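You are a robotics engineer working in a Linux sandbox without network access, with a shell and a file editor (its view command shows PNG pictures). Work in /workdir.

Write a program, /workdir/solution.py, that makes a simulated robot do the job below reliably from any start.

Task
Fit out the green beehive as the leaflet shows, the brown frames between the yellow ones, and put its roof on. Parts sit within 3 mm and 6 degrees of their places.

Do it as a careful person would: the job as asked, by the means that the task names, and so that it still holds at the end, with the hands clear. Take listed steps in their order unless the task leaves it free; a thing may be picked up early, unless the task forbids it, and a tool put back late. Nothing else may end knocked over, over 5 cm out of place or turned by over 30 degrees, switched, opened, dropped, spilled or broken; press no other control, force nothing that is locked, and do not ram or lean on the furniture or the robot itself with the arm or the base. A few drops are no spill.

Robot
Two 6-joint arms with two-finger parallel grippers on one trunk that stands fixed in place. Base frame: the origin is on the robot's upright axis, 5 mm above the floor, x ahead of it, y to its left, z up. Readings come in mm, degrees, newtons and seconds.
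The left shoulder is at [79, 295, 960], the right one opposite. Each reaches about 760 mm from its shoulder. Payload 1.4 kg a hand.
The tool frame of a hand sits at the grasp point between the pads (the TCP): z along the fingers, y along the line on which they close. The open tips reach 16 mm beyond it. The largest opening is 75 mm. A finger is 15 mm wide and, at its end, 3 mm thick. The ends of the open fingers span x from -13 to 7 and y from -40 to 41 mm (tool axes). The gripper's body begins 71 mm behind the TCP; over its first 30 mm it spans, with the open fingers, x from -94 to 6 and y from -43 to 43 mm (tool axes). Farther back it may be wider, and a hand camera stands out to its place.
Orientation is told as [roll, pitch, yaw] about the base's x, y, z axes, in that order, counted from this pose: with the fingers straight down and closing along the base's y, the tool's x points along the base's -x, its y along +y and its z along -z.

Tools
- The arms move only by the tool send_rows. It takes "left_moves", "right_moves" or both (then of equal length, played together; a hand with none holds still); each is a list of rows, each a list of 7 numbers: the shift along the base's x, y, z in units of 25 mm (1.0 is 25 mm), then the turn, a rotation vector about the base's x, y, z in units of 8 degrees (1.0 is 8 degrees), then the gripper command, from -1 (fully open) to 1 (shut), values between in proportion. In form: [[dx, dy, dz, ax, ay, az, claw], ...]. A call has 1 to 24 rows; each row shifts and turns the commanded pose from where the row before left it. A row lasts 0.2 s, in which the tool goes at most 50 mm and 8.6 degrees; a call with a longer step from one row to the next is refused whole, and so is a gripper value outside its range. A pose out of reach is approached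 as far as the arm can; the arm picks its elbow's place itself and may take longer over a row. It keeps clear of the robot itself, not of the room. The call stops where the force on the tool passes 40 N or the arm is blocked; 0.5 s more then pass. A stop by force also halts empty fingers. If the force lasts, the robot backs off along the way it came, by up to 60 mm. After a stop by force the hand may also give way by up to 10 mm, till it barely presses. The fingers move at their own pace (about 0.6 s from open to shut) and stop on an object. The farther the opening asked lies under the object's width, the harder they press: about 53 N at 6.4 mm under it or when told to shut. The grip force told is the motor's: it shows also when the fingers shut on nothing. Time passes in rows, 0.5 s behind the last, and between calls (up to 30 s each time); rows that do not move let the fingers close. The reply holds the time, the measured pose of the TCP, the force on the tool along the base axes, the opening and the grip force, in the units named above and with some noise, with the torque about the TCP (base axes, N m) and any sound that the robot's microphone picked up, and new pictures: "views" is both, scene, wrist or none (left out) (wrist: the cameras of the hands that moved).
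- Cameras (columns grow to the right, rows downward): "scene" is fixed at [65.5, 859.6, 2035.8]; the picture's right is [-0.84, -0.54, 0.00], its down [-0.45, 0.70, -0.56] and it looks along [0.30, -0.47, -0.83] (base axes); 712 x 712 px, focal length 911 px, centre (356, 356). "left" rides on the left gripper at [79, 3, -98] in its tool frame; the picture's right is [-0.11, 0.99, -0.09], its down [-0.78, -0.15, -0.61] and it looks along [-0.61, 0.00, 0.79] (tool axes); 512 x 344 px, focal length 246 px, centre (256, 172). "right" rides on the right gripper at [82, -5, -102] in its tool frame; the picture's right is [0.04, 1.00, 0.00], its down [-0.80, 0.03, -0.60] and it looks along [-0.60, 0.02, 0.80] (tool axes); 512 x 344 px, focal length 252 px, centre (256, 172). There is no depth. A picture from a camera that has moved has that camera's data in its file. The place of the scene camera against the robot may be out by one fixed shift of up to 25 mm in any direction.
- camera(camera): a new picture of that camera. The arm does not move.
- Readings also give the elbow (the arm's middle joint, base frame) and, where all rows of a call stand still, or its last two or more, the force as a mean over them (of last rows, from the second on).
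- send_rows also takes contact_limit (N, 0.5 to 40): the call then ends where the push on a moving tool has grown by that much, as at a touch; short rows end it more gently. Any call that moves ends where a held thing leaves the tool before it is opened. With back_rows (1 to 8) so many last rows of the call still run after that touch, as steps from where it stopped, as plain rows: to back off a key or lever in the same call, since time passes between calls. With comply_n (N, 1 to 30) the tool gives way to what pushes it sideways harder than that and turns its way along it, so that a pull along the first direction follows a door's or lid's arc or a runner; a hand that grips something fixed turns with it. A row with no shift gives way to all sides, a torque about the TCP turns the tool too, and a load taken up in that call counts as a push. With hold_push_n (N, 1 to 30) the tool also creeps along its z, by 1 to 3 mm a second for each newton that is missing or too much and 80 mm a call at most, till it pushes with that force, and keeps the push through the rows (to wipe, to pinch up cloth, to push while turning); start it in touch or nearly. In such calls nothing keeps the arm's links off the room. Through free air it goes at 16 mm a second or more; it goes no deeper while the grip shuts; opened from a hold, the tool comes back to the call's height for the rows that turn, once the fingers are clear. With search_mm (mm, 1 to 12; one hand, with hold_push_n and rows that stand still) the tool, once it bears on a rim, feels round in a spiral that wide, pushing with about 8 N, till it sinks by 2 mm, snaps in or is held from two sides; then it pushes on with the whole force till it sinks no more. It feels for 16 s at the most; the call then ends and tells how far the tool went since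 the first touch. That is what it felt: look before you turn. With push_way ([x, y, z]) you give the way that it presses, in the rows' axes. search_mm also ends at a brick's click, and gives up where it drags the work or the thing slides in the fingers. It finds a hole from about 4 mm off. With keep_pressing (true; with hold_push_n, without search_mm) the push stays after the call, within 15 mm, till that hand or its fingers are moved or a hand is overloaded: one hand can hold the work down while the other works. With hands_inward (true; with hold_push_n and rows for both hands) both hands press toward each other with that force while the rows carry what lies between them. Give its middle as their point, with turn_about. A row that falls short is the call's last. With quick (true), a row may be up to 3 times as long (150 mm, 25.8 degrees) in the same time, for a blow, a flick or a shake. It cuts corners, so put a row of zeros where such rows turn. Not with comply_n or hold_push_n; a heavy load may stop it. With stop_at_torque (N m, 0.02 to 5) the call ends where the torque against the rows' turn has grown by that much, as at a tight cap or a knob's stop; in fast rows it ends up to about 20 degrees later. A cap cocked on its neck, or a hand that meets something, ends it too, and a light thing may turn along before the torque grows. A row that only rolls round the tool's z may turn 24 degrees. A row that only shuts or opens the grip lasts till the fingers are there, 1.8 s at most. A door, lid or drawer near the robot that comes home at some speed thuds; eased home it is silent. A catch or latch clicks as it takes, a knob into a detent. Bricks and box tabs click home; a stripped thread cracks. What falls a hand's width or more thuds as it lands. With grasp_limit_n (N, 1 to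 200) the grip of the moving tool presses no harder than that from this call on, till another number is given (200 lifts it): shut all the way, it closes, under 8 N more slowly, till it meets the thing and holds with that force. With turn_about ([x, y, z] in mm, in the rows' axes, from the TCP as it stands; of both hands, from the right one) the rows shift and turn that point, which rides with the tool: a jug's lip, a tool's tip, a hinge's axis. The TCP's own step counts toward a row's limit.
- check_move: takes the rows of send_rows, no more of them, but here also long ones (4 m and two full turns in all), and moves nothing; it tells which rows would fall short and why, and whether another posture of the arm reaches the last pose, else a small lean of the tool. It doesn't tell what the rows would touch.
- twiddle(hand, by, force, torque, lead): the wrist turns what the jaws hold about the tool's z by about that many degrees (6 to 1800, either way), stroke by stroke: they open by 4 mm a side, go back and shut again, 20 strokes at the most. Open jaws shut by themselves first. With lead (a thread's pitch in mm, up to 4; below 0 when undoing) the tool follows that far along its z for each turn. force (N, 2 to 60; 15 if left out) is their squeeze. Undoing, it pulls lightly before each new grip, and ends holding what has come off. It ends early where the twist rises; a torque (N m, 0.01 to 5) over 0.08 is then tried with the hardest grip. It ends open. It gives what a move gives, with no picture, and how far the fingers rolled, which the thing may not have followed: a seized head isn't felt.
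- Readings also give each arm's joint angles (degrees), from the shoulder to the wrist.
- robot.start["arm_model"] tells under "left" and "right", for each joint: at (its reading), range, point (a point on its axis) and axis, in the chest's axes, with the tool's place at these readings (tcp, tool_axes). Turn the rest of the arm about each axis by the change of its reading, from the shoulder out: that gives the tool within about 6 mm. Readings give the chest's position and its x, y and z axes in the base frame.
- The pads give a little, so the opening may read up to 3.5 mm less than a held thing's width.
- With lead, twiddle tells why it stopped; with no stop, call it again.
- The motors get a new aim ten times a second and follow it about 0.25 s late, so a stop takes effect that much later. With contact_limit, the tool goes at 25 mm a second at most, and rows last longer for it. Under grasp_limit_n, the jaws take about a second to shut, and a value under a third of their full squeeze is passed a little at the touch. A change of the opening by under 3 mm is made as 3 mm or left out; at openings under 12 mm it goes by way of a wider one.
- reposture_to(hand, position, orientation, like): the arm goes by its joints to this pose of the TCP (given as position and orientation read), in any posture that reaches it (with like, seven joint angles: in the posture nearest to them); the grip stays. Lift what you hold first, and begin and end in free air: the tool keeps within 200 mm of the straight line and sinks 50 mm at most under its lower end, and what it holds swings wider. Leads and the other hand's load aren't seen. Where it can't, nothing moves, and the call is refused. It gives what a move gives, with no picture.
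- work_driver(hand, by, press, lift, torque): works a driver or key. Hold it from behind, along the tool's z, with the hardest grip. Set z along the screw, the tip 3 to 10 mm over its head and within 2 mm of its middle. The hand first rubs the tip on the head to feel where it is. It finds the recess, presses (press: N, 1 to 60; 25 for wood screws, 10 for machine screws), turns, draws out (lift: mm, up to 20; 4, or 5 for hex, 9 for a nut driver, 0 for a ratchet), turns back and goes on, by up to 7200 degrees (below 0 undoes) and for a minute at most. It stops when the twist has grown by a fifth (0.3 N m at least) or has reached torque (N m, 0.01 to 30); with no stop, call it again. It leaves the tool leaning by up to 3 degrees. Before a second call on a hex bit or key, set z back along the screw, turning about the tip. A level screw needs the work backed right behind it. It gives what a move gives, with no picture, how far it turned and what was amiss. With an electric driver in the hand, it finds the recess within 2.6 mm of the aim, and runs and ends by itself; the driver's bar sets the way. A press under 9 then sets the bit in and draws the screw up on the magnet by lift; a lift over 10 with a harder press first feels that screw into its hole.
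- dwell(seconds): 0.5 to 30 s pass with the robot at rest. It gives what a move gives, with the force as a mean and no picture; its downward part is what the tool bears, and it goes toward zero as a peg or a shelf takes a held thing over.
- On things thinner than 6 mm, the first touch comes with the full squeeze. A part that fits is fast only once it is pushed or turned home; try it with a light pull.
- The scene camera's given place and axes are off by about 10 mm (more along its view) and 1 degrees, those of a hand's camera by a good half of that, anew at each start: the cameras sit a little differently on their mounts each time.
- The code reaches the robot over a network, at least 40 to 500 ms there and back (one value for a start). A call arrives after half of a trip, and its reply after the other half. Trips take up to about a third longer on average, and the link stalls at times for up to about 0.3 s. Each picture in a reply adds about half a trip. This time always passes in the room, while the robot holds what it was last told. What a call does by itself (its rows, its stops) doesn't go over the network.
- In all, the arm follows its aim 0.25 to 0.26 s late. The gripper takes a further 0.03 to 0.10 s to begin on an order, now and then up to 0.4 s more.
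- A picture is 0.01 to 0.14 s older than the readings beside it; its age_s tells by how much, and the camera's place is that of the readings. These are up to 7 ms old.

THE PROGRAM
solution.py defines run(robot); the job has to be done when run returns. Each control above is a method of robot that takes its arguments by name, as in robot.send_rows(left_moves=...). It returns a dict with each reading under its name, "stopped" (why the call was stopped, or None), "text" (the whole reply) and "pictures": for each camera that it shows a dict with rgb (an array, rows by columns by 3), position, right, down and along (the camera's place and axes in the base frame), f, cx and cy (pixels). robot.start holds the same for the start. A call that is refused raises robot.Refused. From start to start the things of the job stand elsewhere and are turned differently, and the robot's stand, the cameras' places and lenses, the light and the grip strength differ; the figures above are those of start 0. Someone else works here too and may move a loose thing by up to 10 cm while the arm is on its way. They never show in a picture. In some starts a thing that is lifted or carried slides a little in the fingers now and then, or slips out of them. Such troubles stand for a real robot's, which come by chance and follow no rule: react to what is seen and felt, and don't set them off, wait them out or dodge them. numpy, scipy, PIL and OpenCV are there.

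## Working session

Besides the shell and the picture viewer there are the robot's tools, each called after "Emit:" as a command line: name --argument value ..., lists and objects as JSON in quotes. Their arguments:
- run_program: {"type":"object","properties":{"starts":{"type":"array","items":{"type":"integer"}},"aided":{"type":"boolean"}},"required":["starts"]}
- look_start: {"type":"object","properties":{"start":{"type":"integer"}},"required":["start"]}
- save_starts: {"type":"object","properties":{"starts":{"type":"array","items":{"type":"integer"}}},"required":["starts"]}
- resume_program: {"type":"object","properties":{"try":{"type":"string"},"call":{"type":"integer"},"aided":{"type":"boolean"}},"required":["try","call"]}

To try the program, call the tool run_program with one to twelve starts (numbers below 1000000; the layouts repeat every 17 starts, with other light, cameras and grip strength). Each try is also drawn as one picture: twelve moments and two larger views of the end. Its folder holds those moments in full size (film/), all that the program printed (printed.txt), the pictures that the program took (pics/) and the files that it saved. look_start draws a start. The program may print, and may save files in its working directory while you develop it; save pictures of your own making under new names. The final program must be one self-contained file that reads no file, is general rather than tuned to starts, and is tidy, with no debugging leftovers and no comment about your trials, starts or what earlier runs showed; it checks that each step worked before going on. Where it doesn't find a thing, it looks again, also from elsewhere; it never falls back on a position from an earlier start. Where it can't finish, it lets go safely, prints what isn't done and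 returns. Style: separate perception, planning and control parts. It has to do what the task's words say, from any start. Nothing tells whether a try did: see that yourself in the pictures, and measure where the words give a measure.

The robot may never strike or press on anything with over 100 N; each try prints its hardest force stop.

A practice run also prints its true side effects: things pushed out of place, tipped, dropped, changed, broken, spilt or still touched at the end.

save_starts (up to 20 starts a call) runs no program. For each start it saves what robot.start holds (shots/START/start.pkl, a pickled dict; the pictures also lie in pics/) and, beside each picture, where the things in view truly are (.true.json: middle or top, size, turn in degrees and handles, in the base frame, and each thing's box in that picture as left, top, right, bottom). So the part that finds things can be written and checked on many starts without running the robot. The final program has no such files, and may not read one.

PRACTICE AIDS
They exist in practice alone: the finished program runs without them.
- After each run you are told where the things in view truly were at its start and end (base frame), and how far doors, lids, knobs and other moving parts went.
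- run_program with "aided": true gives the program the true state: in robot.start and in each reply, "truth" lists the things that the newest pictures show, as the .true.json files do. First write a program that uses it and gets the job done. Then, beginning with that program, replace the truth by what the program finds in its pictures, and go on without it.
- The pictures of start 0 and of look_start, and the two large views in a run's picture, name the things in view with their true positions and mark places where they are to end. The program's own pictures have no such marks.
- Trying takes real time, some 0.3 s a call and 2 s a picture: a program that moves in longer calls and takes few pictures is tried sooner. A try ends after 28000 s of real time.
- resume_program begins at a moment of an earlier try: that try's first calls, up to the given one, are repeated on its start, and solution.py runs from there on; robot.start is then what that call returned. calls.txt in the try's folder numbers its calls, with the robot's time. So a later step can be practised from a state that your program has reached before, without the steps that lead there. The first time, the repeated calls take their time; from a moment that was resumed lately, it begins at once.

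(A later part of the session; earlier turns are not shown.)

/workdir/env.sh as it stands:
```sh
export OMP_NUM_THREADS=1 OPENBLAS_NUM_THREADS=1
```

```bash
cd /workdir; cat src/h_job.py src/g_control.py
```

```text
# ======================================================================================================
# The job
# ======================================================================================================

# Postures of the left arm; those of the right arm are their mirror images.
REST = np.array([45, 0, 100, 78, 0, 0]) * DEG
SURVEY = np.array([(38, 10, 90, 78, 0, 10), (8, 10, 90, 78, 0, -6), (-24, 10, 90, 84, 0, 0), (-42, 26, 66, 80, 6, 0),
                   (-14, 38, 52, 70, -8, -8), (-12, 38, 50, 80, -10, 70), (14, 38, 52, 70, 8, 8),
                   (24, 38, 50, 80, 12, -70), (-14, 38, 50, 80, 12, -60)]) * DEG


def mirrored(joints, arm):
    side = SIDES[arm.hand]
    return joints * (side, 1, 1, 1, side, side)


def trace(*args):
    pass


class Job:
    """Goes through the leaflet's steps."""

    ATTEMPTS = 8

    def __init__(self, robot):
        self.world = world = World()
        self.hands = {arm: Hand(robot, world, arm) for arm in world.arms.values()}
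        self.eyes, self.planner = Eyes(robot, world), Planner(world)
        self.seated, self.attempts = {}, dict.fromkeys(SEATS, 0)
        self.obscure = set()  # things that the cameras make out neither well where they should be, nor elsewhere

    def run(self):
        self.survey()
        self.planner.first_poses = {thing: thing.pose for thing in self.world.known() if thing.parent is None}
        order = self.planner.order()
        while seats := [seat for seat in order if seat not in self.seated]:
            if self.attempts[seats[0]] == self.ATTEMPTS:
                print('Not done:', ', '.join(seat.part for seat in seats))
                break
            self.attempt(seats[0])
        self.clear_hands()

    def attempt(self, seat):
        self.attempts[seat] += 1
        try:
            self.take_stock(seat)
            self.fit(seat)
        except Setback as setback:
            print(f'Setback: {setback}.')
            trace('SETBACK', setback)
        for arm, hand in self.hands.items():
            part = self.world.held_by(arm)
            if part and hand.gap < 1.2:
                hand.servo.bear(0)
                self.world.let_fall(part)
                part.misses += 1
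        with suppress(Setback):
            if next((each.covers for each in SEATS if each not in self.seated), True):
                self.inspect()
            self.review()

    def clear_hands(self):
        for arm in sorted(self.hands, key=lambda arm: not self.world.held_by(arm)) * 3:
            with suppress(Setback):
                self.free_hand(arm)
        for arm in list(self.hands) * 2:
            with suppress(Setback):
                self.park(arm)

    # ---- looking

    def survey(self):
        inventory, pictures = Inventory(self.eyes), []
        for arm, hand in self.hands.items():
            with suppress(Setback):
                hand.swing([mirrored(REST, arm)])
        for round_number, least_share in enumerate((FAIR, 0.58, 0.53)):
            shots = [shot for hand in self.hands.values() for shot in self.tour(hand, again=round_number > 0)]
            pictures += [self.eyes.develop(shot) for shot in shots + [self.eyes.shoot('scene')]]
            inventory.complete(pictures, least_share)
            trace('survey', list(inventory.missing()))
            if not any(inventory.missing()):
                return

    def tour(self, hand, again):
        """Pictures from high above the table. The first ones, with open fingers, tell how the camera sits."""
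        arm, shots = hand.arm, []
        changes = again * self.planner.random.uniform(-1, 1, SURVEY.shape) * (12, 0, 0, 6, 8, 35) * DEG
        for joints in mirrored(SURVEY + changes, arm):
            with suppress(Setback):
                hand.swing([joints])
                shots.append(self.eyes.shoot(arm.hand))
                if len(shots) == 4 and not again:
                    arm.camera_mount = find_camera_mount(shots, arm.camera_mount)
                    hand.set_gap(4)
        with suppress(Setback):
            hand.swing([mirrored(REST, arm)])
        return shots

    def candidates(self, seat):
        parts = [part for part in self.world.named(seat.part) if part not in self.seated.values()]
        return [part for part in parts if part.parent in self.hands] or parts

    def is_amiss(self, thing, times=1):
        return thing.misses >= times and thing not in self.obscure

    def take_stock(self, seat):
        """Finds out what has become of the things that a step needs."""
        for arm in self.hands:
            if self.world.held_by(arm) not in self.candidates(seat):
                self.free_hand(arm)
        for part in [self.world[seat.host]] + self.candidates(seat):
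            if not part.known:
                raise Setback(f'the {part.name} was not found')
            for thing in reversed(part.stack):
                if self.is_amiss(thing) and not self.seek(thing):
                    if thing is part and thing.parent not in self.hands and thing not in self.seated.values():
                        raise Setback(f'the {thing.name} is lost')
                    self.obscure.add(thing)

    def inspect(self):
        """Looks the hive over from several sides, before a part covers those in it and at the end."""
        spot = carry(self.world['hive'].pose, np.array([[0, FRONT / 2, RIM]]))[0]
        for part in self.eyes.doubtful(self.seated.values(), self.views(self.arms_for(spot)[0], spot)):
            part.misses = 2

    def review(self):
        """Looks closely at the fitted parts that seem out of place. Those that are have to be fitted again."""
        if any(part and not HANDLING[part.name].stands for part in map(self.world.held_by, self.hands)):
            return
        for seat, part in list(self.seated.items()):
            if self.is_amiss(part, 2) or not seat.holds(part, self.world):
                if not self.seek(part):
                    print(f'The {part.name} cannot be made out in its place, nor elsewhere.')
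                    self.obscure.add(part)
                trace('seated', part, seat, self.world)
                if not seat.holds(part, self.world):
                    print(f'Setback: the {part.name} does not sit right.')
                    trace('SETBACK', f'the {part.name} does not sit right')
                    del self.seated[seat]

    def arms_for(self, spot):
        return sorted(self.hands, key=lambda arm: (bool(self.world.held_by(arm)), length(spot - arm.foot.pose[:3, 3])))

    def views(self, arm, spot, alone=True, height=370):
        pictures = []
        if alone:
            self.park(self.world.other(arm))
        for joints in self.planner.viewpoints(arm, spot, height):
            with suppress(Setback):
                self.travel(arm, joints)
                pictures.append(self.eyes.picture(arm.hand))
        return pictures

    def seek(self, thing):
        """Looks from several sides for a thing that may not be where it was. Returns whether it was found."""
        seat = next((seat for seat, part in self.seated.items() if part is thing), None)
        held, pictures, place = thing.parent in self.hands, [], thing.middle
        for arm in [arm for arm in self.arms_for(place) if arm is not thing.parent]:
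            pictures += self.views(arm, place, alone=not held)
            support = self.eyes.examine(thing, pictures, seat)
            found = not support.under(FAIR) if seat else \
                support.share > FAIR and (held or self.world.could_rest(thing, thing.pose))
            if not found and held:
                found = self.eyes.search_hand(thing, pictures)
            elif not found and (found := self.eyes.search(thing, pictures, 60 * len(pictures) + 20)):
                self.peer_at(thing, pictures)
            trace('sought', thing.name, f'{support.share:.2f}/{support.expected:.0f}', found, thing.middle.round())
            if found:
                thing.misses = 0
                return True
        if seat and support.share > POOR:
            self.obscure.add(thing)
            return True
        return not held and support.share < POOR and self.scour(thing, place, pictures)

    def scour(self, thing, place, pictures):
        """Looks all round a place for a thing that may have rolled behind something."""
        for spot in place + 170 * turned(2, np.arange(0, 360, 60) * DEG)[:, :3, 0]:
            pictures = pictures + self.views(self.arms_for(spot)[0], spot)
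            if self.eyes.search_round(thing, pictures, spot, 150):
                trace('sought', thing.name, 'scoured', True, thing.middle.round())
                self.peer_at(thing, pictures)
                return True
        return False

    def peer_at(self, thing, pictures):
        """From afar it is hard to tell on which side a small thing lies."""
        spot = thing.middle
        if thing.shape.radius < 70:
            nearer = self.views(self.arms_for(spot)[0], spot, height=spot[2] + 170)
            self.eyes.search_round(thing, nearer + pictures, spot, 30)
            trace('sought', thing.name, 'peered', len(nearer), thing.middle.round(), thing.pose[2, :3].round(1))

    def confirm(self, arms, *things):
        """Looks with the arms' cameras and makes sure that the things are about where they were."""
        places = {each: each.middle for thing in things for each in thing.stack}
        self.eyes.look(arms, list(places))
        for thing in things:
            if self.is_amiss(thing) or length(thing.middle - places[thing]) > 20:
                raise Setback(f'the {thing.name} is not where it was')

    # ---- moving

    def way(self, arm, joints):
        load = self.world.held_by(arm)
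        room = Room(self.world, arm, arm.posture.gap, load and (load, load.local_pose), in_transit=True)
        for margin in (24, 15, 8) * bool(np.isfinite(joints).all()):
            corners = PathFinder(room, arm.posture.joints, joints, self.planner.random, margin).find()
            if corners:
                return corners
        raise Setback(f'no free way for the {arm.hand} arm')

    def travel(self, arm, joints):
        self.hands[arm].swing(self.way(arm, joints)[1:])

    def approach(self, arm, tool):
        """Travels to a tool pose, with a stop short of it to see whether the table is still as it was."""
        goal = arm.joints_for(tool)
        self.eyes.check_table()
        corners = short_of_end(self.way(arm, goal), 110)
        if len(corners) > 1:
            places = {thing: thing.middle for thing in self.world.known() if thing.parent is None}
            self.hands[arm].swing(corners[1:])
            self.eyes.look([arm])
            self.eyes.check_table()
            for thing, place in places.items():
                if length(thing.middle - place) > 20:
                    raise Setback(f'the {thing.name} has been moved')
        self.travel(arm, goal)

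    def park(self, arm):
        if length(arm.posture.joints - mirrored(REST, arm)) > 5 * DEG:
            self.travel(arm, mirrored(REST, arm))

    # ---- handling

    def fit(self, seat):
        parts = self.candidates(seat)
        self.keep_hive_in_reach()
        for _ in range(5):
            move = self.planner.next_move(parts, seat) or self.making_room(parts[0], seat)
            if move is None:
                break
            self.carry_out(move)
            if move.seat:
                return
            parts = [move.part] if move.part in parts else parts
        raise Setback(f'no way to bring the {seat.part} to its place')

    def keep_hive_in_reach(self):
        """Of all parts the roof needs the most reach, and the hive can be hauled only while it is open."""
        hive, roof = self.world['hive'], self.world['roof']
        rating = partial(self.planner.placing_cost, roof, SEATS[-1])
        if roof.known and not any(map(self.world.held_by, self.hands)) and rating() > 4:
            move = self.planner.haul([hive], rating)
            if move:
                self.carry_out(move)

    def making_room(self, part, seat):
        """A Move that hauls something nearer or out of the way, or None."""
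        if part.parent in self.hands:
            return self.planner.put_away(part) if HANDLING[part.name].stands else None
        rating, spot = max((partial(self.planner.picking_cost, part), part.middle),
                           (partial(self.planner.placing_cost, part, seat), seat.pose(self.world)[:3, 3]),
                           key=lambda pair: pair[0]())
        things = sorted((thing for thing in self.world.known() if thing.parent is None),
                        key=lambda thing: length(thing.middle - spot) - thing.shape.radius)
        return self.planner.haul(things[:3], rating)

    def carry_out(self, move):
        part, arm = move.part, move.grip.arm
        trace('move', move)
        try:
            self.park(self.world.other(arm))
            if move.hauled:
                return self.haul(part, move)
            if part.parent is not arm:
                self.pick(part, move)
            deliver = self.insert if move.seat else self.hand_over if move.taker else self.set_down
            return deliver(part, move)
        except Setback:
            self.planner.failures.append(move)
            raise

    def free_hand(self, arm):
        part = self.world.held_by(arm)
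        if part:
            self.carry_out(self.planner.put_away(part))

    def take_hold(self, part, grip, rising):
        arm, hand = grip.arm, self.hands[grip.arm]
        gap = self.planner.opening(grip, part)
        pads = PAD_MIDDLE + grid((-8, 8), (-grip.width / 2, grip.width / 2), [0])
        hand.set_gap(gap)
        self.approach(arm, backed_off(part.pose @ grip.tool, 45 if rising else 70, rising))
        self.confirm([arm], part)
        for distance, slack in ((22, (3, 0.2 * (gap - grip.width), 5)), (0, (1.3, 0.8, 1.5))):
            hand.glide(backed_off(part.pose @ grip.tool, distance, rising))
            self.confirm([arm], part)
            tool = backed_off(part.pose @ grip.tool, distance, rising)
            hand.settle(tool, pads, tool[:3, :3].T / np.c_[slack].T)
        trace('before grasp', part, grip)
        hand.set_gap(0)
        if abs(hand.gap - grip.width + 1) > 4 or hand.gap < 1.2:
            hand.set_gap(gap)
            hand.glide(backed_off(arm.pose, 45, rising))
            raise Setback(f'the {part.name} is not between the fingers')
        # The pads bring the part to their middle and turn it parallel to themselves.
        slid = twist_of(inverse(arm.pose) @ part.pose @ grip.tool) * (1, 0, 1, 0, 1, 0)
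        part.put(arm.pose @ moved(slid) @ inverse(grip.tool), (1, 0.5, 1, 1, 1.5, 1), arm, arm.pose)
        hand.servo.bear(HANDLING[part.name].weight, carry(part.local_pose, part.shape.core[None])[0])

    def let_go(self, arm, part, host, rising=1, push=0.0):
        hand = self.hands[arm]
        gap = self.planner.opening(Grip(arm, inverse(part.pose) @ arm.pose, hand.gap), part)
< truncated lines 320-535 >
..._frames(np.clip(aims, JOINT_LOW - 4 * DEG * (np.arange(6) == 2), JOINT_HIGH))[:, 6]:
            step = twist_of(inverse(poses[-1]) @ pose) / ROW_UNITS
            poses += list(between(poses[-1], pose, 2 + int(max(length(step[:3]) / 1.9, length(step[3:]))))[1:])
        poses = np.array(poses)
        turns = Rotation.from_matrix(poses[1:, :3, :3] @ poses[:-1, :3, :3].swapaxes(1, 2)).as_rotvec()
        steps = np.c_[np.diff(poses[:, :3, 3], axis=0), turns] / ROW_UNITS
        return np.c_[steps, np.full(len(steps), self.claw)], poses[1:]

    def _send(self, aims):
        rows, poses = self._rows(np.vstack([aims, aims[-1]]))
        self.servo.let_drift(np.hypot(0.1, 0.004 * np.linalg.norm(rows[:, :3] * ROW_UNITS[:3])))
        for some in np.array_split(np.arange(len(rows)), -(-len(rows) // MOST_ROWS)):
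            reply = self.robot.send_rows(**{self.name + '_moves': rows[some].tolist()})
            self.command = moved(twist_of(poses[some[-1]]))
            self._read(reply)
            if reply['stopped'] or any('out of reach' in key for key in reply):
                self._start_afresh(reply)
                raise Setback(f"the {self.name} arm was stopped: {reply['stopped'] or 'out of reach'}")

    def _start_afresh(self, reply):
        """After a stop the robot's commanded pose is unknown, so it is set to where the tool is."""
        self.command = read_tool(reply, self.name)
        self.servo.let_drift(2)
        with suppress(self.robot.Refused):
            self._read(self.robot.reposture_to(hand=self.name, position=reply[self.name + '_position'],
                                               orientation=reply[self.name + '_orientation']))

    def follow(self, path, free=False, urge=0.0, pushes=0.0):
        """Goes through rows of joint angles, through `free` air or not.

        Each joint is led ahead by what its friction, give and play take; a sudden step needs less of that.
        """
        if not np.isfinite(path).all():
            raise Setback(f'the {self.name} arm does not reach')
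        before, lead = self.joints, 1 if len(path) > 1 else 0.85
        aims, ways, marks, last_turns = [], np.zeros(6), before, before
        for joints, push in zip(path, np.broadcast_to(pushes, len(path))):
            going = np.abs(joints - marks) > 0.7 * Servo.JERK
            last_turns = np.where(going & ((joints - marks) * ways < 0), marks, last_turns)
            ways, marks = np.where(going, np.sign(joints - marks), ways), np.where(going, joints, marks)
            aim = self.servo.aim(joints, lead * ways, push)
            aim += self.arm.GIVE * (self.arm.posture.strain - Servo.STIFFNESS * (joints - aim))
            aim[0] += abs(ways[0]) * (ways[0] + self.arm.posture.play) * self.arm.PLAY
            aims.append(aim + ways * urge)
        self._send(np.array(aims))
        if free:
            went = self.joints - last_turns
            sure = np.abs(went) > np.where(last_turns == before, 0.5 * Servo.JERK, 0.8 * DEG)
            self.servo.learn(self.joints, aims[-1], lead * np.where(sure, np.sign(went), ways * (last_turns == before)))

    def swing(self, corners):
        """Goes through free air by way of some postures."""
        self.follow(paced([self.joints, *corners]), free=True)

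    def glide(self, tool, free=True):
        """Goes straight to a tool pose."""
        step = twist_of(inverse(self.arm.pose) @ tool)
        count = 4 + int(max(length(step[:3]) / 9, length(step[3:]) / (3 * DEG)))
        self.follow(self.arm.joints_for(self.arm.pose @ moved(step * eased(np.linspace(0, 1, count)[1:, None]))), free)

    def wriggle(self, tool, sway, push=0.0):
        """Goes to a tool pose, swaying by a twist so that a held part does not wedge. A push swells and fades."""
        shares = np.linspace(0, 1, MOST_ROWS)[1:]
        twists = np.outer(shares, twist_of(inverse(self.arm.pose) @ tool)) + np.outer(np.sin(8 * np.pi * shares), sway)
        self.follow(self.arm.joints_for(self.arm.pose @ moved(twists)),
                    pushes=np.interp(shares, (0, 0.5, 0.75, 0.95), (0, push, push, min(push, 2))))

    def tug(self, tool):
        """Goes to a tool pose against a drag, by leading the joints ever farther ahead."""
        goal = ahead = self.arm.joints_for(tool)
        for _ in range(4):
            self.follow(np.linspace(self.joints, ahead, 12)[1:])
            if length((self.arm.pose - tool)[:3, 3]) < 6:
                return
            ahead = ahead + 0.7 * (goal - self.joints)

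    def settle(self, tool, points, gauge, nudges=5):
        """Nudges the tool till the points that ride on it are near enough to where `tool` has them.

        The rows of `gauge` turn a miss into shares of what is allowed. Joints move in jerks, so each
        nudge moves as few as will do.
        """
        choices, urge = grid(*[(0, 1)] * 6)[:, None], np.zeros(6)
        for _ in range(nudges):
            before, pose = self.joints, self.arm.pose
            spots, axes = carry(pose, points), joint_twists(self.arm.frames(before))[:, 3:]
            misses = np.r_[((carry(tool, points) - spots) @ gauge.T).ravel(),
                           twist_of(tool @ inverse(pose))[3:] / self.ALLOWED_TURN][:, None]
            slopes = np.c_[(self.arm.velocities(spots) @ gauge.T).reshape(6, -1), axes / self.ALLOWED_TURN].T * choices
            normal = slopes.swapaxes(1, 2) @ slopes
            turns = np.linalg.solve(normal + 1e-4 * np.trace(normal[-1]) * np.eye(6), slopes.swapaxes(1, 2) @ misses)
            left = squares(slopes @ turns - misses) + 0.3 * squares(slopes @ Servo.scatter(before))
            if np.abs(misses).max() < 1 or left.min() > 0.85 * left[0]:
                return
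            turn = turns[left.argmin(), :, 0]
            self.follow((before + np.sign(turn) * np.maximum(np.abs(turn), 0.8 * Servo.JERK))[None], True, urge)
            trace('nudge', self, before, turn, urge, np.abs(misses).max())
            stuck = np.abs(self.joints - before) < 0.3 * np.abs(turn)
            urge = np.where(stuck, urge + 0.6 * Servo.JERK, 0)

    def set_gap(self, gap, push=0.0):
        self.claw = float(np.clip(1 - 2 * gap / FULL_GAP, -1, 1))
        self.follow(np.tile(self.joints, (4, 1)), pushes=push)

    def release(self, gap, push):
        """Stops straining against the held part, but for a light push that keeps it down, and opens."""
        self.servo.bear(0)
        self.follow(self.joints[None], pushes=push)
        self.set_gap(gap, push)


def sway_of(part, axis):
    """The twist of the tool that turns a held part a little about one of its own axes."""
    return adjoint(part.local_pose) @ np.r_[0, 0, 0, axis * min(2.5 * DEG, 2 / part.shape.radius)]


def pull_out(hand, part, way, sway_axis):
    tool = placed(way) @ hand.arm.pose
    if sway_axis is None:
        hand.glide(tool)
    else:
        hand.wriggle(tool, sway_of(part, sway_axis))


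class Insertion:
    """Brings a held part straight into its seat. Before each gate it lines the part up without touching.

    Offsets are told from the seat, along the two axes across the way in and along the way out.
    """

    STROKE, STEP = 6.0, 32.0

    def __init__(self, hand, part, seat, watch):
        self.hand, self.part, self.seat, self.watch = hand, part, seat, watch
        self.own_axes = np.array([X, np.cross(seat.way_out, X), seat.way_out])
        self.random = np.random.default_rng()

    @property
    def goal(self):
        return self.seat.pose_for(self.part, self.hand.world)

    @property
    def axes(self):
        return self.own_axes @ self.seat.pose(self.hand.world)[:3, :3].T

    def offsets(self, points):
        return (carry(self.part.pose, points) - carry(self.goal, points)) @ self.axes.T

    def tool(self, left, aside=(0, 0)):
        return placed(np.r_[aside, left] @ self.axes) @ self.goal @ inverse(self.part.local_pose)

    def section(self, gate):
        """The corners, on the part, of the section that enters the gate."""
        heights = self.part.corners @ self.own_axes[2]
        return self.part.corners[heights < heights.mean()] + gate.depth * self.part.scale * self.own_axes[2]

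    def run(self):
        if not self.seat.has_taken(self.part, self.hand.world):
            for gate in self.seat.gates:
                self._enter(gate)
        self._go_home()
        if not self._is_home():
            raise Setback(f'the {self.part.name} does not go home')
        if self.seat.roomy:
            self._centre()

    def withdraw(self):
        """Leaves the seat. A part that the cameras have lost may hang low, so it is lifted some more."""
        way_out = self.seat.exit(self.hand.world)
        done = self.offsets(self.part.corners)[:, 2].min()
        pull_out(self.hand, self.part, unit(way_out) * max(length(way_out) - done, 0),
                 self.own_axes[1] if self.seat.guided else None)
        if self.part.misses:
            self.hand.glide(placed(25 * Z) @ self.hand.arm.pose)

    def _look(self):
        """A part that seems askew is not turned straight here, where it would take its neighbours along."""
        self.watch()
        if not self.seat.tight and length(twist_of(inverse(self.goal) @ self.part.pose)[3:]) > 5 * DEG:
            raise Setback(f'the {self.part.name} hangs askew')

    def _is_home(self):
        left = self.offsets(self.part.corners)[:, 2]
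        return left.mean() + left.min() < 2.6

    def _go_home(self):
        """The push grows as far as the seat bears it, unless it shoves the hive along.

        A tight part is only twisted meanwhile, since tipping would prise it out.
        """
        hive = self.hand.world['hive']
        place, sway = hive.middle, sway_of(self.part, self.own_axes[2 if self.seat.tight else 1])
        for force in [None] * (not self.seat.guided and not self.seat.tight) + list(self.seat.pushes):
            if self._is_home() or length(hive.middle - place) > 8:
                return
            if force is None:
                self._advance(-1.5)
            else:
                self.hand.wriggle(self.tool(-2.5), sway, force)
            self._look()
            trace(f'home {force}', self, self.part.corners)

    def _centre(self):
        """Brings a part with much play to the middle of its seat."""
        corners = self.part.corners
        for _ in range(3):
            if length(self.offsets(corners).mean(0) / (1.5, 1.5, 3)) < 1:
                return
            self.hand.settle(self.tool(0.5), carry(self.part.local_pose, corners), self.axes / [[0.9], [0.9], [1.5]])
            self._look()
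            trace('centred', self, corners)

    def _advance(self, left, aside=(0, 0)):
        start = self.offsets(self.part.corners)[:, 2].mean()
        for stop in np.linspace(start, left, 2 + int(max(start - left, 0) / self.STEP))[1:]:
            self.hand.glide(self.tool(stop, aside), free=stop > 0)
            if length(self.offsets(self.part.corners).mean(0) - (*aside, max(stop, 0))) > 9:
                trace('caught', self, self.part.corners)
                raise Setback(f'the {self.part.name} catches on something')

    def _enter(self, gate):
        """Each stroke that fails tells where the gate is less likely to be, and how strokes veer."""
        distance, section = gate.distance * self.part.scale, self.section(gate)
        hover, veers = 4 + 0.012 * length(np.ptp(section, axis=0)), [(0, 0)]
        places = self.random.standard_t(2, (300, 2)).clip(-6, 6) * 0.5 * min(gate.play)
        places, odds = np.vstack([(0, 0), places, -places]) + (0, gate.porch), np.ones(601)

        def fitting(aims):
            return np.exp(-(((places - aims) / gate.play) ** 4).sum(-1))

        for _ in range(9):
            aim = places[(fitting(places[:, None]) @ odds - length(places - places[0])).argmax()] - np.mean(veers, 0)
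            self._advance(distance + hover, aim)
            self._look()
            trace(f'hover {distance:.1f} aim {aim.round(1)}', self, section)
            stroke, aim = self._line_up(section, np.r_[aim, distance], hover, gate.play)
            trace(f'lined {aim.round(1)}', self, section)
            self._thrust(stroke, section, distance - 3)
            self._look()
            trace('stroke', self, section)
            landed = self.offsets(section)[:, :2].mean(0)
            astray = (np.abs(landed - places[0]) - gate.play).max()
            if self.seat.tight and astray < 0.9:  # it may be stuck in the very mouth of its hole
                self._go_home()
            offsets = self.offsets(section)
            if offsets[:, 2].max() < distance - 1.8 and astray < 2.5:
                if gate.porch:
                    self.hand.glide(self.tool(offsets[:, 2].mean() - 1, (0, -2)), free=False)
                    trace('lowered', self, section)
                return
            veers.append(np.clip(landed - aim, -3, 3) / 2)
            odds *= 1 - 0.65 * fitting(aim + veers[-1])
        raise Setback(f'the {self.part.name} does not go in')

    def _thrust(self, stroke, section, enough):
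        """Turns the joints by the stroke, and once more with some urge if friction has left them short."""
        goal = self.hand.joints + stroke
        for urge in (0, 3 * Servo.JERK):
            rest = (goal - self.hand.joints) * (stroke != 0)
            self.hand.follow(self.hand.joints + np.linspace(0, rest, 4)[1:], urge=urge)
            if self.offsets(section)[:, 2].max() < enough:
                return

    def _line_up(self, section, entry, hover, play):
        """Returns the turn of the joints that takes the section through the gate, and where it will enter."""
        turn, drift = self._plain_stroke(carry(self.part.pose, section))
        across = np.c_[np.eye(2), drift]
        gauge = np.vstack([across / (0.4 * np.c_[play].T + 0.1), Z / 2.5]) @ self.axes
        self.hand.settle(self.tool(entry[2] + hover, entry[:2] - hover * drift),
                         carry(self.part.local_pose, section), gauge, 9)
        offset = self.offsets(section).mean(0) - entry * Z
        return turn * (offset[2] + self.STROKE), across @ offset

    def _plain_stroke(self, spots):
        """The turn of as few joints as will move the spots a mm inward, and how far they drift meanwhile."""
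        choices = grid(*[(0, 1)] * 6)[1:, None]
        motions = self.hand.arm.velocities(spots) @ self.axes.T
        common = motions.mean(1)
        slopes = np.c_[common, 3 * (motions - common[:, None]).reshape(6, -1)].T * choices
        wanted = np.r_[-Z, np.zeros(spots.size)][:, None]
        turns = np.linalg.solve(slopes.swapaxes(1, 2) @ slopes + 250 * np.eye(6), slopes.swapaxes(1, 2) @ wanted)
        stray = slopes[:, :2] @ Servo.scatter(self.hand.joints)
        turn = turns[(12 * squares(slopes @ turns - wanted) + squares(stray) + 0.5 * squares(choices)).argmin(), :, 0]
        motion = turn @ common
        return turn / -motion[2], motion[:2] / -motion[2]
```

```bash
cd /workdir; sed -n 315,411p src/h_job.py; sed -n 1,125p src/g_control.py
```

```text
        hand.servo.bear(HANDLING[part.name].weight, carry(part.local_pose, part.shape.core[None])[0])

    def let_go(self, arm, part, host, rising=1, push=0.0):
        hand = self.hands[arm]
        gap = self.planner.opening(Grip(arm, inverse(part.pose) @ arm.pose, hand.gap), part)
        hand.release(gap, push)
        if part.parent is arm:
            part.put(part.pose, (1, 1, 1.5, 1, 1, 1), host, placed(part.middle))
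        hand.glide(backed_off(arm.pose, 45 if rising else 70, rising))

    def pick(self, part, move):
        """Takes hold of a part and lifts it, unless it only needs pushing home."""
        arm, lift, hosts = move.grip.arm, self.planner.lift(part), part.stack[1:]
        self.take_hold(part, move.grip, 1)
        if not (move.seat and move.seat.has_taken(part, self.world)):
            pull_out(self.hands[arm], part, lift, Z if 'slide' in part.name else None)
        for thing in hosts + [part]:
            thing.stir(1.5)
        self.confirm([arm], part)
        trace('lifted', part, move.grip)

    def haul(self, thing, move):
        arm = move.grip.arm
        self.take_hold(thing, move.grip, 1)
        del self.planner.first_poses[thing]
        try:
            self.hands[arm].tug(move.pose @ inverse(thing.local_pose))
        finally:
            self.let_go(arm, thing, None)
            thing.put(moved(twist_of(thing.pose) * (1, 1, 0, 0, 0, 1)), (4, 4, 0, 0, 0, 3))
        self.confirm([arm], thing)
        trace('hauled', (twist_of(inverse(move.pose) @ thing.pose) / np.repeat((1, DEG), 3)).round(1))

    def bring(self, part, pose):
        self.approach(part.parent, pose @ inverse(part.local_pose))
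        part.stir(1)

    def post_lookout(self, move):
        """Brings the idle arm's camera to where it can watch. Returns that arm in a list, or an empty list."""
        idle, joints = self.world.other(move.grip.arm), self.planner.lookout(move)
        trace('lookout', joints is not None and (joints / DEG).round())
        if joints is not None:
            with suppress(Setback):
                self.hands[idle].set_gap(4)
                self.travel(idle, joints)
                return [idle]
        return []

    def insert(self, part, move):
        world, arm, seat, host = self.world, part.parent, move.seat, self.world[move.seat.host]
        if not seat.has_taken(part, world):
            self.bring(part, placed(seat.exit(world)) @ move.pose)
            self.eyes.look([arm], [part] + host.stack)
        watchers = [arm] + self.post_lookout(move)

        def watch():
            part.stir(0.3)
            for thing in host.stack:
                thing.stir(0.2 if thing.parent else 0.6)
            self.confirm(watchers, part, host.stack[-1])

        insertion = Insertion(self.hands[arm], part, seat, watch)
        try:
            watch()
            insertion.run()
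        except Setback:
            # Pulling a tight part out again would lift its host.
            if not (seat.tight and seat.has_taken(part, world)):
                insertion.withdraw()
                raise
        self.let_go(arm, part, host, push=2.5 if seat.tight else 1.2 * seat.way_out[2])
        host.stack[-1].stir(0.6)
        part.misses = 2 * self.eyes.examine(part, [self.eyes.picture(each.hand) for each in watchers], seat).under(FAIR)
        trace('seated', part, seat, world)
        self.seated[seat] = part
        self.obscure.discard(part)

    def set_down(self, part, move):
        arm = part.parent
        self.bring(part, placed(Planner.SET_DOWN) @ move.pose)
        self.eyes.look([arm], [part])
        self.hands[arm].glide(placed(-2.5 * Z) @ move.pose @ inverse(part.local_pose), free=False)
        self.let_go(arm, part, None)
        self.confirm([arm], part)

    def hand_over(self, part, move):
        giver = part.parent
        self.bring(part, move.pose)
        self.confirm([giver], part)
        self.take_hold(part, move.taker, 0)
        self.let_go(giver, part, None, 0)
        part.stir(1.5)
        self.confirm([move.taker.arm], part)


def run(robot):
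    Job(robot).run()


# ======================================================================================================
# Control
# ======================================================================================================

ROW_UNITS = np.array([25.0] * 3 + [8 * DEG] * 3)
MOST_ROWS = 24


class Setback(Exception):
    """Something did not go as planned, so the step has to be looked at anew."""


class Servo:
    """Learns where the soft, rubbing joints of an arm come to rest against their command."""

    STIFFNESS = np.array([80, 80, 80, 10, 10, 10])  # N m for a radian
    FRICTION = np.array([0.35, 0.19, 0.19, 0.086, 0.089, 0.074])  # N m
    LOAD_FRICTION = np.array([0.1, 0.1, 0.1, 0.03, 0.03, 0.03])
    JERK = np.array([0.06, 0.1, 0.09, 0.16, 0.12, 0.12]) * DEG
    AIMING_ERROR = 0.7
    DRIFT = np.diag([1, 1, 1, 0.15 * DEG, 0.15 * DEG, 0.15 * DEG]) ** 2

    def __init__(self):
        self.belief = Belief()
        self.friction = self.belief.add(np.full(6, 0.08), 1)
        self.sag = self.belief.add(np.full(6, 0.06 * DEG), np.array([0, 0.13, 0.1, 0, 0, 0]) * DEG)
        self.drift = self.belief.add(np.zeros(6))
        self.weight = self.belief.add([0])
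        self.load_middle = np.zeros(3)

    def bear(self, weight, middle=(0, 0, 0)):
        self.belief.fade(self.weight, 0, (0.25 * weight) ** 2)
        self.belief.mean[self.weight], self.load_middle = weight, np.asarray(middle, float)

    def let_drift(self, amount):
        """The robot's aim wanders off the sum of the rows, here by about so many mm."""
        self.belief.fade(self.drift, 1, self.DRIFT * amount ** 2)

    @staticmethod
    def _turns_for_tool(frames):
        """In columns: the turns of the joints that shift the tool along each axis, and turn it about each."""
        return np.linalg.pinv(joint_twists(placed(-frames[6, :3, 3]) @ frames).T)

    @classmethod
    def scatter(cls, joints):
        """In columns: the chance errors with which a move ends, as turns of the joints."""
        return np.c_[np.diag(cls.JERK), cls.AIMING_ERROR * cls._turns_for_tool(link_frames(joints))[:, :3]]

    def _slopes(self, joints, ways):
        frames = link_frames(joints)
        levers = joint_twists(frames) @ np.r_[-Z, np.cross(Z, carry(frames[6], self.load_middle[None])[0])] / 1e3
        loads = np.abs(gravity_torques(frames) + levers * self.belief.mean[self.weight])
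        lags = ways * (self.FRICTION + self.LOAD_FRICTION * loads) / self.STIFFNESS
        return np.c_[-np.diag(lags), np.eye(6), self._turns_for_tool(frames), levers / self.STIFFNESS]

    def aim(self, joints, ways, push):
        """The command that brings the joints, turning in these ways, to these angles and pushes the load down."""
        slopes = self._slopes(joints, ways)
        return joints - slopes @ self.belief.mean + slopes[:, self.weight] @ [push]

    def learn(self, joints, aim, ways):
        """Takes in where the joints that have turned in these ways through free air have come to rest."""
        belief, went = self.belief, ways != 0
        slopes, scatter = self._slopes(joints, ways)[went], self.scatter(joints)[went]
        misses, noise = (joints - aim)[went] - slopes @ belief.mean, scatter @ scatter.T
        surprise = misses @ np.linalg.solve(slopes @ belief.cov @ slopes.T + noise, misses)
        belief.observe(slopes, misses, noise * max(1, (6 + surprise) / (6 + went.sum())))


def squares(matrices):
    return (matrices ** 2).sum((1, 2))


def eased(shares):
    return shares ** 2 * (3 - 2 * shares)


def paced(corners):
    """One set of joint angles for each row along a way, slow near its corners."""
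    rows = []
    for first, last in zip(corners, corners[1:]):
        tools = link_frames(np.linspace(first, last, 9))[:, 6]
        steps = twist_of(inverse(tools[:-1]) @ tools[1:])
        count = 8 * max(length(steps[:, :3]).max() / 28, length(steps[:, 3:]).max() / (5 * DEG))
        shares = np.linspace(0, 1, 3 + int(max(count, np.abs(last - first).max() / (6 * DEG))))[1:, None]
        rows += list(first + (last - first) * eased(shares))
    return np.array(rows)


class Hand:
    """Moves one arm and its gripper, and keeps the world's postures up to date."""

    ALLOWED_TURN = 1.2 * DEG

    def __init__(self, robot, world, arm):
        self.robot, self.world, self.arm, self.name = robot, world, arm, arm.hand
        self.servo = Servo()
        self.command, self.claw = read_tool(robot.start, self.name), -1.0
        arm.take_posture(Posture(read_joints(robot.start, self.name), FULL_GAP))
        arm.trust_reading()
        arm.camera_mount = inverse(placed(SHOULDERS[self.name]) @ self.command) \
            @ read_camera(robot.start['pictures'][self.name])

    @property
    def joints(self):
        return self.arm.posture.joints

    @property
    def gap(self):
        return self.arm.posture.gap

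    def _read(self, reply):
        for name, arm in self.world.arms.items():
            joints = read_joints(reply, name)
            play = np.clip(arm.posture.play - (joints[0] - arm.posture.joints[0]) / arm.PLAY, -1, 1)
            strain = Servo.STIFFNESS * np.nan_to_num(joints - solve_joints(self.command)) * (not reply['stopped'])
            arm.take_posture(Posture(joints, reply[name + '_finger_gap'], play,
                                     strain if arm is self.arm else arm.posture.strain))

    def _rows(self, aims):
        poses = [self.command]
        for pose in link_frames(np.clip(aims, JOINT_LOW - 4 * DEG * (np.arange(6) == 2), JOINT_HIGH))[:, 6]:
            step = twist_of(inverse(poses[-1]) @ pose) / ROW_UNITS
```

```bash
cd /workdir; . ./env.sh; tmp/ev 023_113 | head -80
```

```text
86 MOVE ('hive', 'r28 w17 [-5.3 -65.3 128.5]', 0.7, 'haul')
107 hauled [-4.9 1.6 0. -0. 0. 0.6]
107 MOVE ('landing board', 'r4 w10 [0.0 -22.3 16.9]', 0.3, 'seat')
144 shifted? crown board 3 False [0. 0. 0.]
148 shifted? crown board 3 False [0. 0. 0.]
149 SETBACK the landing board hangs askew
149 MOVE ('landing board', 'r2 w10 [-2.3 -22.5 18.8]', 1.0, 'seat')
183 SETBACK the landing board does not go home
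183 MOVE ('landing board', 'r2 w10 [-2.3 -22.5 18.7]', 4.0, 'seat')
207 SETBACK the landing board hangs askew
207 MOVE ('landing board', 'r2 w10 [-2.2 -22.7 18.7]', 9.0, 'seat')
230 shifted? crown board 3 False [0. 0. 0.]
231 SETBACK the landing board hangs askew
231 MOVE ('landing board', 'r2 w10 [-2.5 -22.6 18.4]', 16.0, 'seat')
252 SETBACK the landing board hangs askew
252 MOVE ('landing board', 'r2 w10 [-2.5 -22.8 18.1]', 25.0, 'seat')
274 SETBACK the landing board hangs askew
274 MOVE ('landing board', 'r2 w10 [-2.5 -22.7 18.4]', 36.0, 'seat')
301 SETBACK the landing board does not go home
301 MOVE ('landing board', 'r1 w10 [-2.5 -22.5 18.6]', 49.3, 'seat')
322 SETBACK the landing board hangs askew
322 MOVE ('landing board', 'r3 w10 [-1.1 -22.4 17.8]', 133.4, 'table')
```

```bash
cd /workdir; . ./env.sh; tmp/t 023_113 105 232 200
```

```text
107 hauled [-4.9 1.6 0. -0. 0. 0.6]
107 MOVE ('landing board', 'r4 w10 [0.0 -22.3 16.9]', 0.3, 'seat')
118 before grasp [1.1 -0.4 1.3 0.2 0.1 0.2] gap 21.7 landi:69/109
121 lifted [1.1 0.0 0.9 -0.3 0.1 -0.2] gap 9.5 landi:56/96
124 lookout [ 4. 19. 80. 80. -40. -97.]
132 hover 34.1 aim [0. 2.4] [-2.3 1.4 40.9] [0.0 0.3 0.3] max 41.1 hive:83/399,74/219 landi:69/94,56/24
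135 lined [-0.2 3.1] [0.3 1.9 38.6] [0.1 -0.1 0.6] max 39.0 
139 stroke [0.0 4.5 30.2] [2.4 -0.4 0.5] max 31.0 hive:85/356,77/210 landi:72/90,68/22
140 lowered [0.1 0.3 29.3] [0.2 -0.3 0.0] max 29.4 hive:85/356,77/210 landi:72/90,68/22
144 shifted? crown board 3 False [0. 0. 0.]
144 home 0 [0.2 2.1 28.3] [-4.9 -0.3 -0.9] max 29.9 hive:83/302,79/180 landi:68/91,66/23 crown:-,9/32
148 shifted? crown board 3 False [0. 0. 0.]
149 SETBACK the landing board hangs askew
149 MOVE ('landing board', 'r2 w10 [-2.3 -22.5 18.8]', 1.0, 'seat')
154 lookout [-11. 29. 70. 75. -35. -92.]
162 hover 34.0 aim [0. 2.4] [0.1 2.2 40.5] [-0.1 -0.1 0.0] max 40.6 hive:83/406,70/395 landi:59/92,63/20
171 lined [0.8 1.3] [1.5 -0.3 40.1] [-0.1 -0.8 1.0] max 40.7 
175 stroke [-0.1 2.2 30.3] [2.7 -0.8 0.9] max 31.4 hive:83/366,65/387 landi:63/88,60/17
176 lowered [0.5 -0.3 29.5] [0.1 0.1 -0.1] max 29.6 hive:83/366,65/387 landi:63/88,60/17
179 home 0 [0.5 2.0 28.7] [-4.8 -0.2 -0.3] max 29.9 hive:83/301,78/332 landi:68/92,70/20
182 home 0 [0.7 1.9 28.4] [-4.9 -0.4 -0.7] max 29.9 hive:82/304,75/316 landi:64/86,75/22
183 SETBACK the landing board does not go home
183 MOVE ('landing board', 'r2 w10 [-2.3 -22.5 18.7]', 4.0, 'seat')
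188 lookout [ -9. 10. 93. 61. -34. -100.]
196 hover 34.0 aim [0. 2.4] [2.8 2.6 37.8] [0.2 0.1 -0.6] max 38.2 hive:83/380,69/264 landi:68/92,68/21
199 lined [0.2 2.8] [0.8 1.4 39.3] [-0.5 0.4 0.5] max 39.7 
202 stroke [0.6 4.1 29.9] [2.1 0.1 0.3] max 30.5 hive:83/360,76/258 landi:63/88,74/21
203 lowered [-0.0 -0.4 29.0] [-0.2 -0.0 0.0] max 29.1 hive:83/360,76/258 landi:63/88,74/21
207 SETBACK the landing board hangs askew
207 MOVE ('landing board', 'r2 w10 [-2.2 -22.7 18.7]', 9.0, 'seat')
212 lookout [ 5. 24. 76. 80. -42. -105.]
220 hover 34.0 aim [0. 2.4] [-0.6 1.2 38.9] [-0.1 -0.0 0.0] max 38.9 hive:82/405,73/211 landi:67/92,56/20
221 lined [0.2 1.7] [0.8 0.3 39.1] [0.1 -0.2 -0.6] max 39.5 
225 stroke [0.3 2.4 30.3] [2.4 -0.4 -0.6] max 31.2 hive:83/369,75/208 landi:64/88,66/20
226 lowered [0.4 0.3 28.8] [0.5 -0.2 -0.0] max 28.9 hive:83/369,75/208 landi:64/88,66/20
230 shifted? crown board 3 False [0. 0. 0.]
231 SETBACK the landing board hangs askew
231 MOVE ('landing board', 'r2 w10 [-2.5 -22.6 18.4]', 16.0, 'seat')
```

```bash
cd /workdir; ls runs/023_start113 runs/023_start113/film; cat tmp/bp.py; cat dev/st.py; cat tmp/zoom.py
```

```text
runs/023_start113:
calls.txt
film
film.png
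log.pkl
notes.pkl
pics
printed.txt
solution.py
trace.txt

runs/023_start113/film:
00_0s.png
01_40s.png
02_70s.png
03_135s.png
04_207s.png
05_241s.png
06_288s.png
07_346s.png
08_437s.png
09_541s.png
10_590s.png
11_650s.png
# per call: reading, force, true part/crown offsets in hive frame.  run a b seatindex
import sys; sys.path.insert(0,'/workdir/tmp')
from fin import *
np.set_printoptions(precision=1,suppress=True,linewidth=200)
run=sys.argv[1].replace('_','_start'); d='/workdir/runs/'+run; calls=pickle.load(open(d+'/log.pkl','rb'))['calls']; k=int(sys.argv[4])
T={}
for l in open(d+'/trace.txt'):
    if l.split()[0].isdigit(): T.setdefault(int(l.split()[0]),[]).append(' '.join(l.split()[1:3]))
for i in range(int(sys.argv[2]),int(sys.argv[3])+1):
    n,kw,r=calls[i]
    t=r.get('truth'); e=errors(t) if t and any(x['name']=='hive box' for x in t) else {}
    if n=='send_rows':
        h=list(kw)[0].split('_')[0]
        print(i,len(kw[h+'_moves']),np.array(r[h+'_position']),np.array(r[h+'_orientation']),'F',np.array(r[h+'_force']),r[h+'_finger_gap'],'|',e[k][[0,1,2,4]] if k in e else '',e[10][[2,4]] if 10 in e else '',*T.get(i,''))
    elif i in T: print(i,'   ',e[k][[0,1,2,4]] if k in e else '',e[10][[2,4]] if 10 in e else '',*T[i])
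import sys,zlib,functools; sys.path.insert(0,'/workdir/dev')
from rp import *
@functools.cache
def load_run(run):
    d=glob.glob(f'/workdir/runs/{run}')[0]; L=pickle.load(open(d+'/log.pkl','rb')); notes={}
    files={c:sorted(glob.glob(f'{d}/pics/*_{c}.png'),key=lambda f:int(f.split('/')[-1].split('_')[0])) for c in('left','right','scene')}
    for _,_,r in L['calls']:
        if isinstance(r,dict):
            for c,p in r['pictures'].items(): p['file']=files[c].pop(0) if files[c] else None
    with open(d+'/notes.pkl','rb') as f:
        while True:
            try: n=pickle.load(f)
            except EOFError: break
            notes[n[0]]=n
    return d,L['calls'],notes,L['events']
def world_from(st):
    W=World(); n=len(st['mean']); W.belief.mean=st['mean'].copy(); c=np.zeros((n,n)); c[np.triu_indices(n)]=st['cov']; W.belief.cov=c+c.T-np.diag(np.diag(c))
    for t,(name,p,a,m) in zip(W.things,st['things']): t.name,t.anchor,t.misses=name,a,m; t.parent=None if p is None else W.arms[p] if isinstance(p,str) else W.things[p]
    W.table=st['table']; W.scene_camera.anchor=st['scene']; W.scene_camera.parent=W.base
    for h,(j,g,p,m,*x) in st['arms'].items(): W.arms[h].posture=Posture(j,g,p,*x); W.arms[h].camera_mount=m
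    return W
def picture_at(W,run,i):
    d,calls,notes,_=load_run(run); c,p=next(iter(with_rgb(d,i,calls[i][2])['pictures'].items()))
    E=Eyes.__new__(Eyes); E.world=W; E.palettes={}
    return E.develop({**p,'camera':c,'postures':{h:a.posture for h,a in W.arms.items()}})
def state(run,i,after=True):
    d,calls,notes,_=load_run(run); i=max(k for k in notes if k<=i); _,cam,st,mean,*x=notes[i]
    W=world_from(pickle.loads(zlib.decompress(st)))
    for h,q in (x[0].items() if x else ()): W.arms[h].posture=Posture(**q)
    pic=picture_at(W,run,i)
    if x: pic.surface_mean=x[1]
    if after: W.belief.mean=mean.copy()
    return W,pic,calls[i][2].get('truth')
def pictures_of(W,run,idx):
    d,calls,notes,_=load_run(run); out=[]; E=Eyes.__new__(Eyes); E.world=W; E.palettes={}
    for i in idx:
        if calls[i][0]!='camera': continue
        r=next(calls[k][2] for k in range(i,-1,-1) if isinstance(calls[k][2],dict) and 'left_position' in calls[k][2]); c,p=next(iter(with_rgb(d,i,calls[i][2])['pictures'].items()))
        out.append(E.develop({**p,'camera':c,'postures':{h:Posture(read_joints(r,h),r[h+'_finger_gap']) for h in SIDES}})); out[-1].call=i
        pal=next((n[5] for n in notes.values() if n[1]==c and len(n)>5),None)
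        if pal is not None: out[-1].surface_mean[2:]=pal[2:]
    return out
if __name__=='__main__':
    sc=float(sys.argv[1]); ims=[]
    for a in sys.argv[2:]:
        run,i=a.split(':'); W,pic,_=state(run.replace('_','_start'),int(i)); ims.append(overlay(W,pic,sc,mask=False))
    tile(ims,max(1,min(len(ims),int(1600/512/sc))),labels=sys.argv[2:])
import sys; sys.path.insert(0,'/workdir/dev')
from st import *
name=sys.argv[1]; R=float(sys.argv[2]); ims=[]
for a in sys.argv[3:]:
    run,i=a.split(':'); W,pic,_=state(run.replace('_','_start'),int(i))
    t=min(W.named(name),key=lambda t:min(length(t.middle-a.pose[:3,3]) for a in W.arms.values())); s=carry(inverse(pic.pose),t.middle[None]); p=pic.pixels(s)[0]; r=R*pic.focal/s[0,2]; sc=min(190/r,9)
    im=overlay(W,pic,sc,mask=False); im=cv2.copyMakeBorder(im,400,400,400,400,0); c=((p+.5)*sc).astype(int)
    if isinstance(pic.carrier,ArmModel): c=(pic.size*sc).astype(int)-c
    c=np.clip(c,-200,pic.size*sc+200).astype(int)+400; ims.append(im[c[1]-190:c[1]+190,c[0]-190:c[0]+190].copy())
tile(ims,min(4,len(ims)),labels=sys.argv[3:])
```

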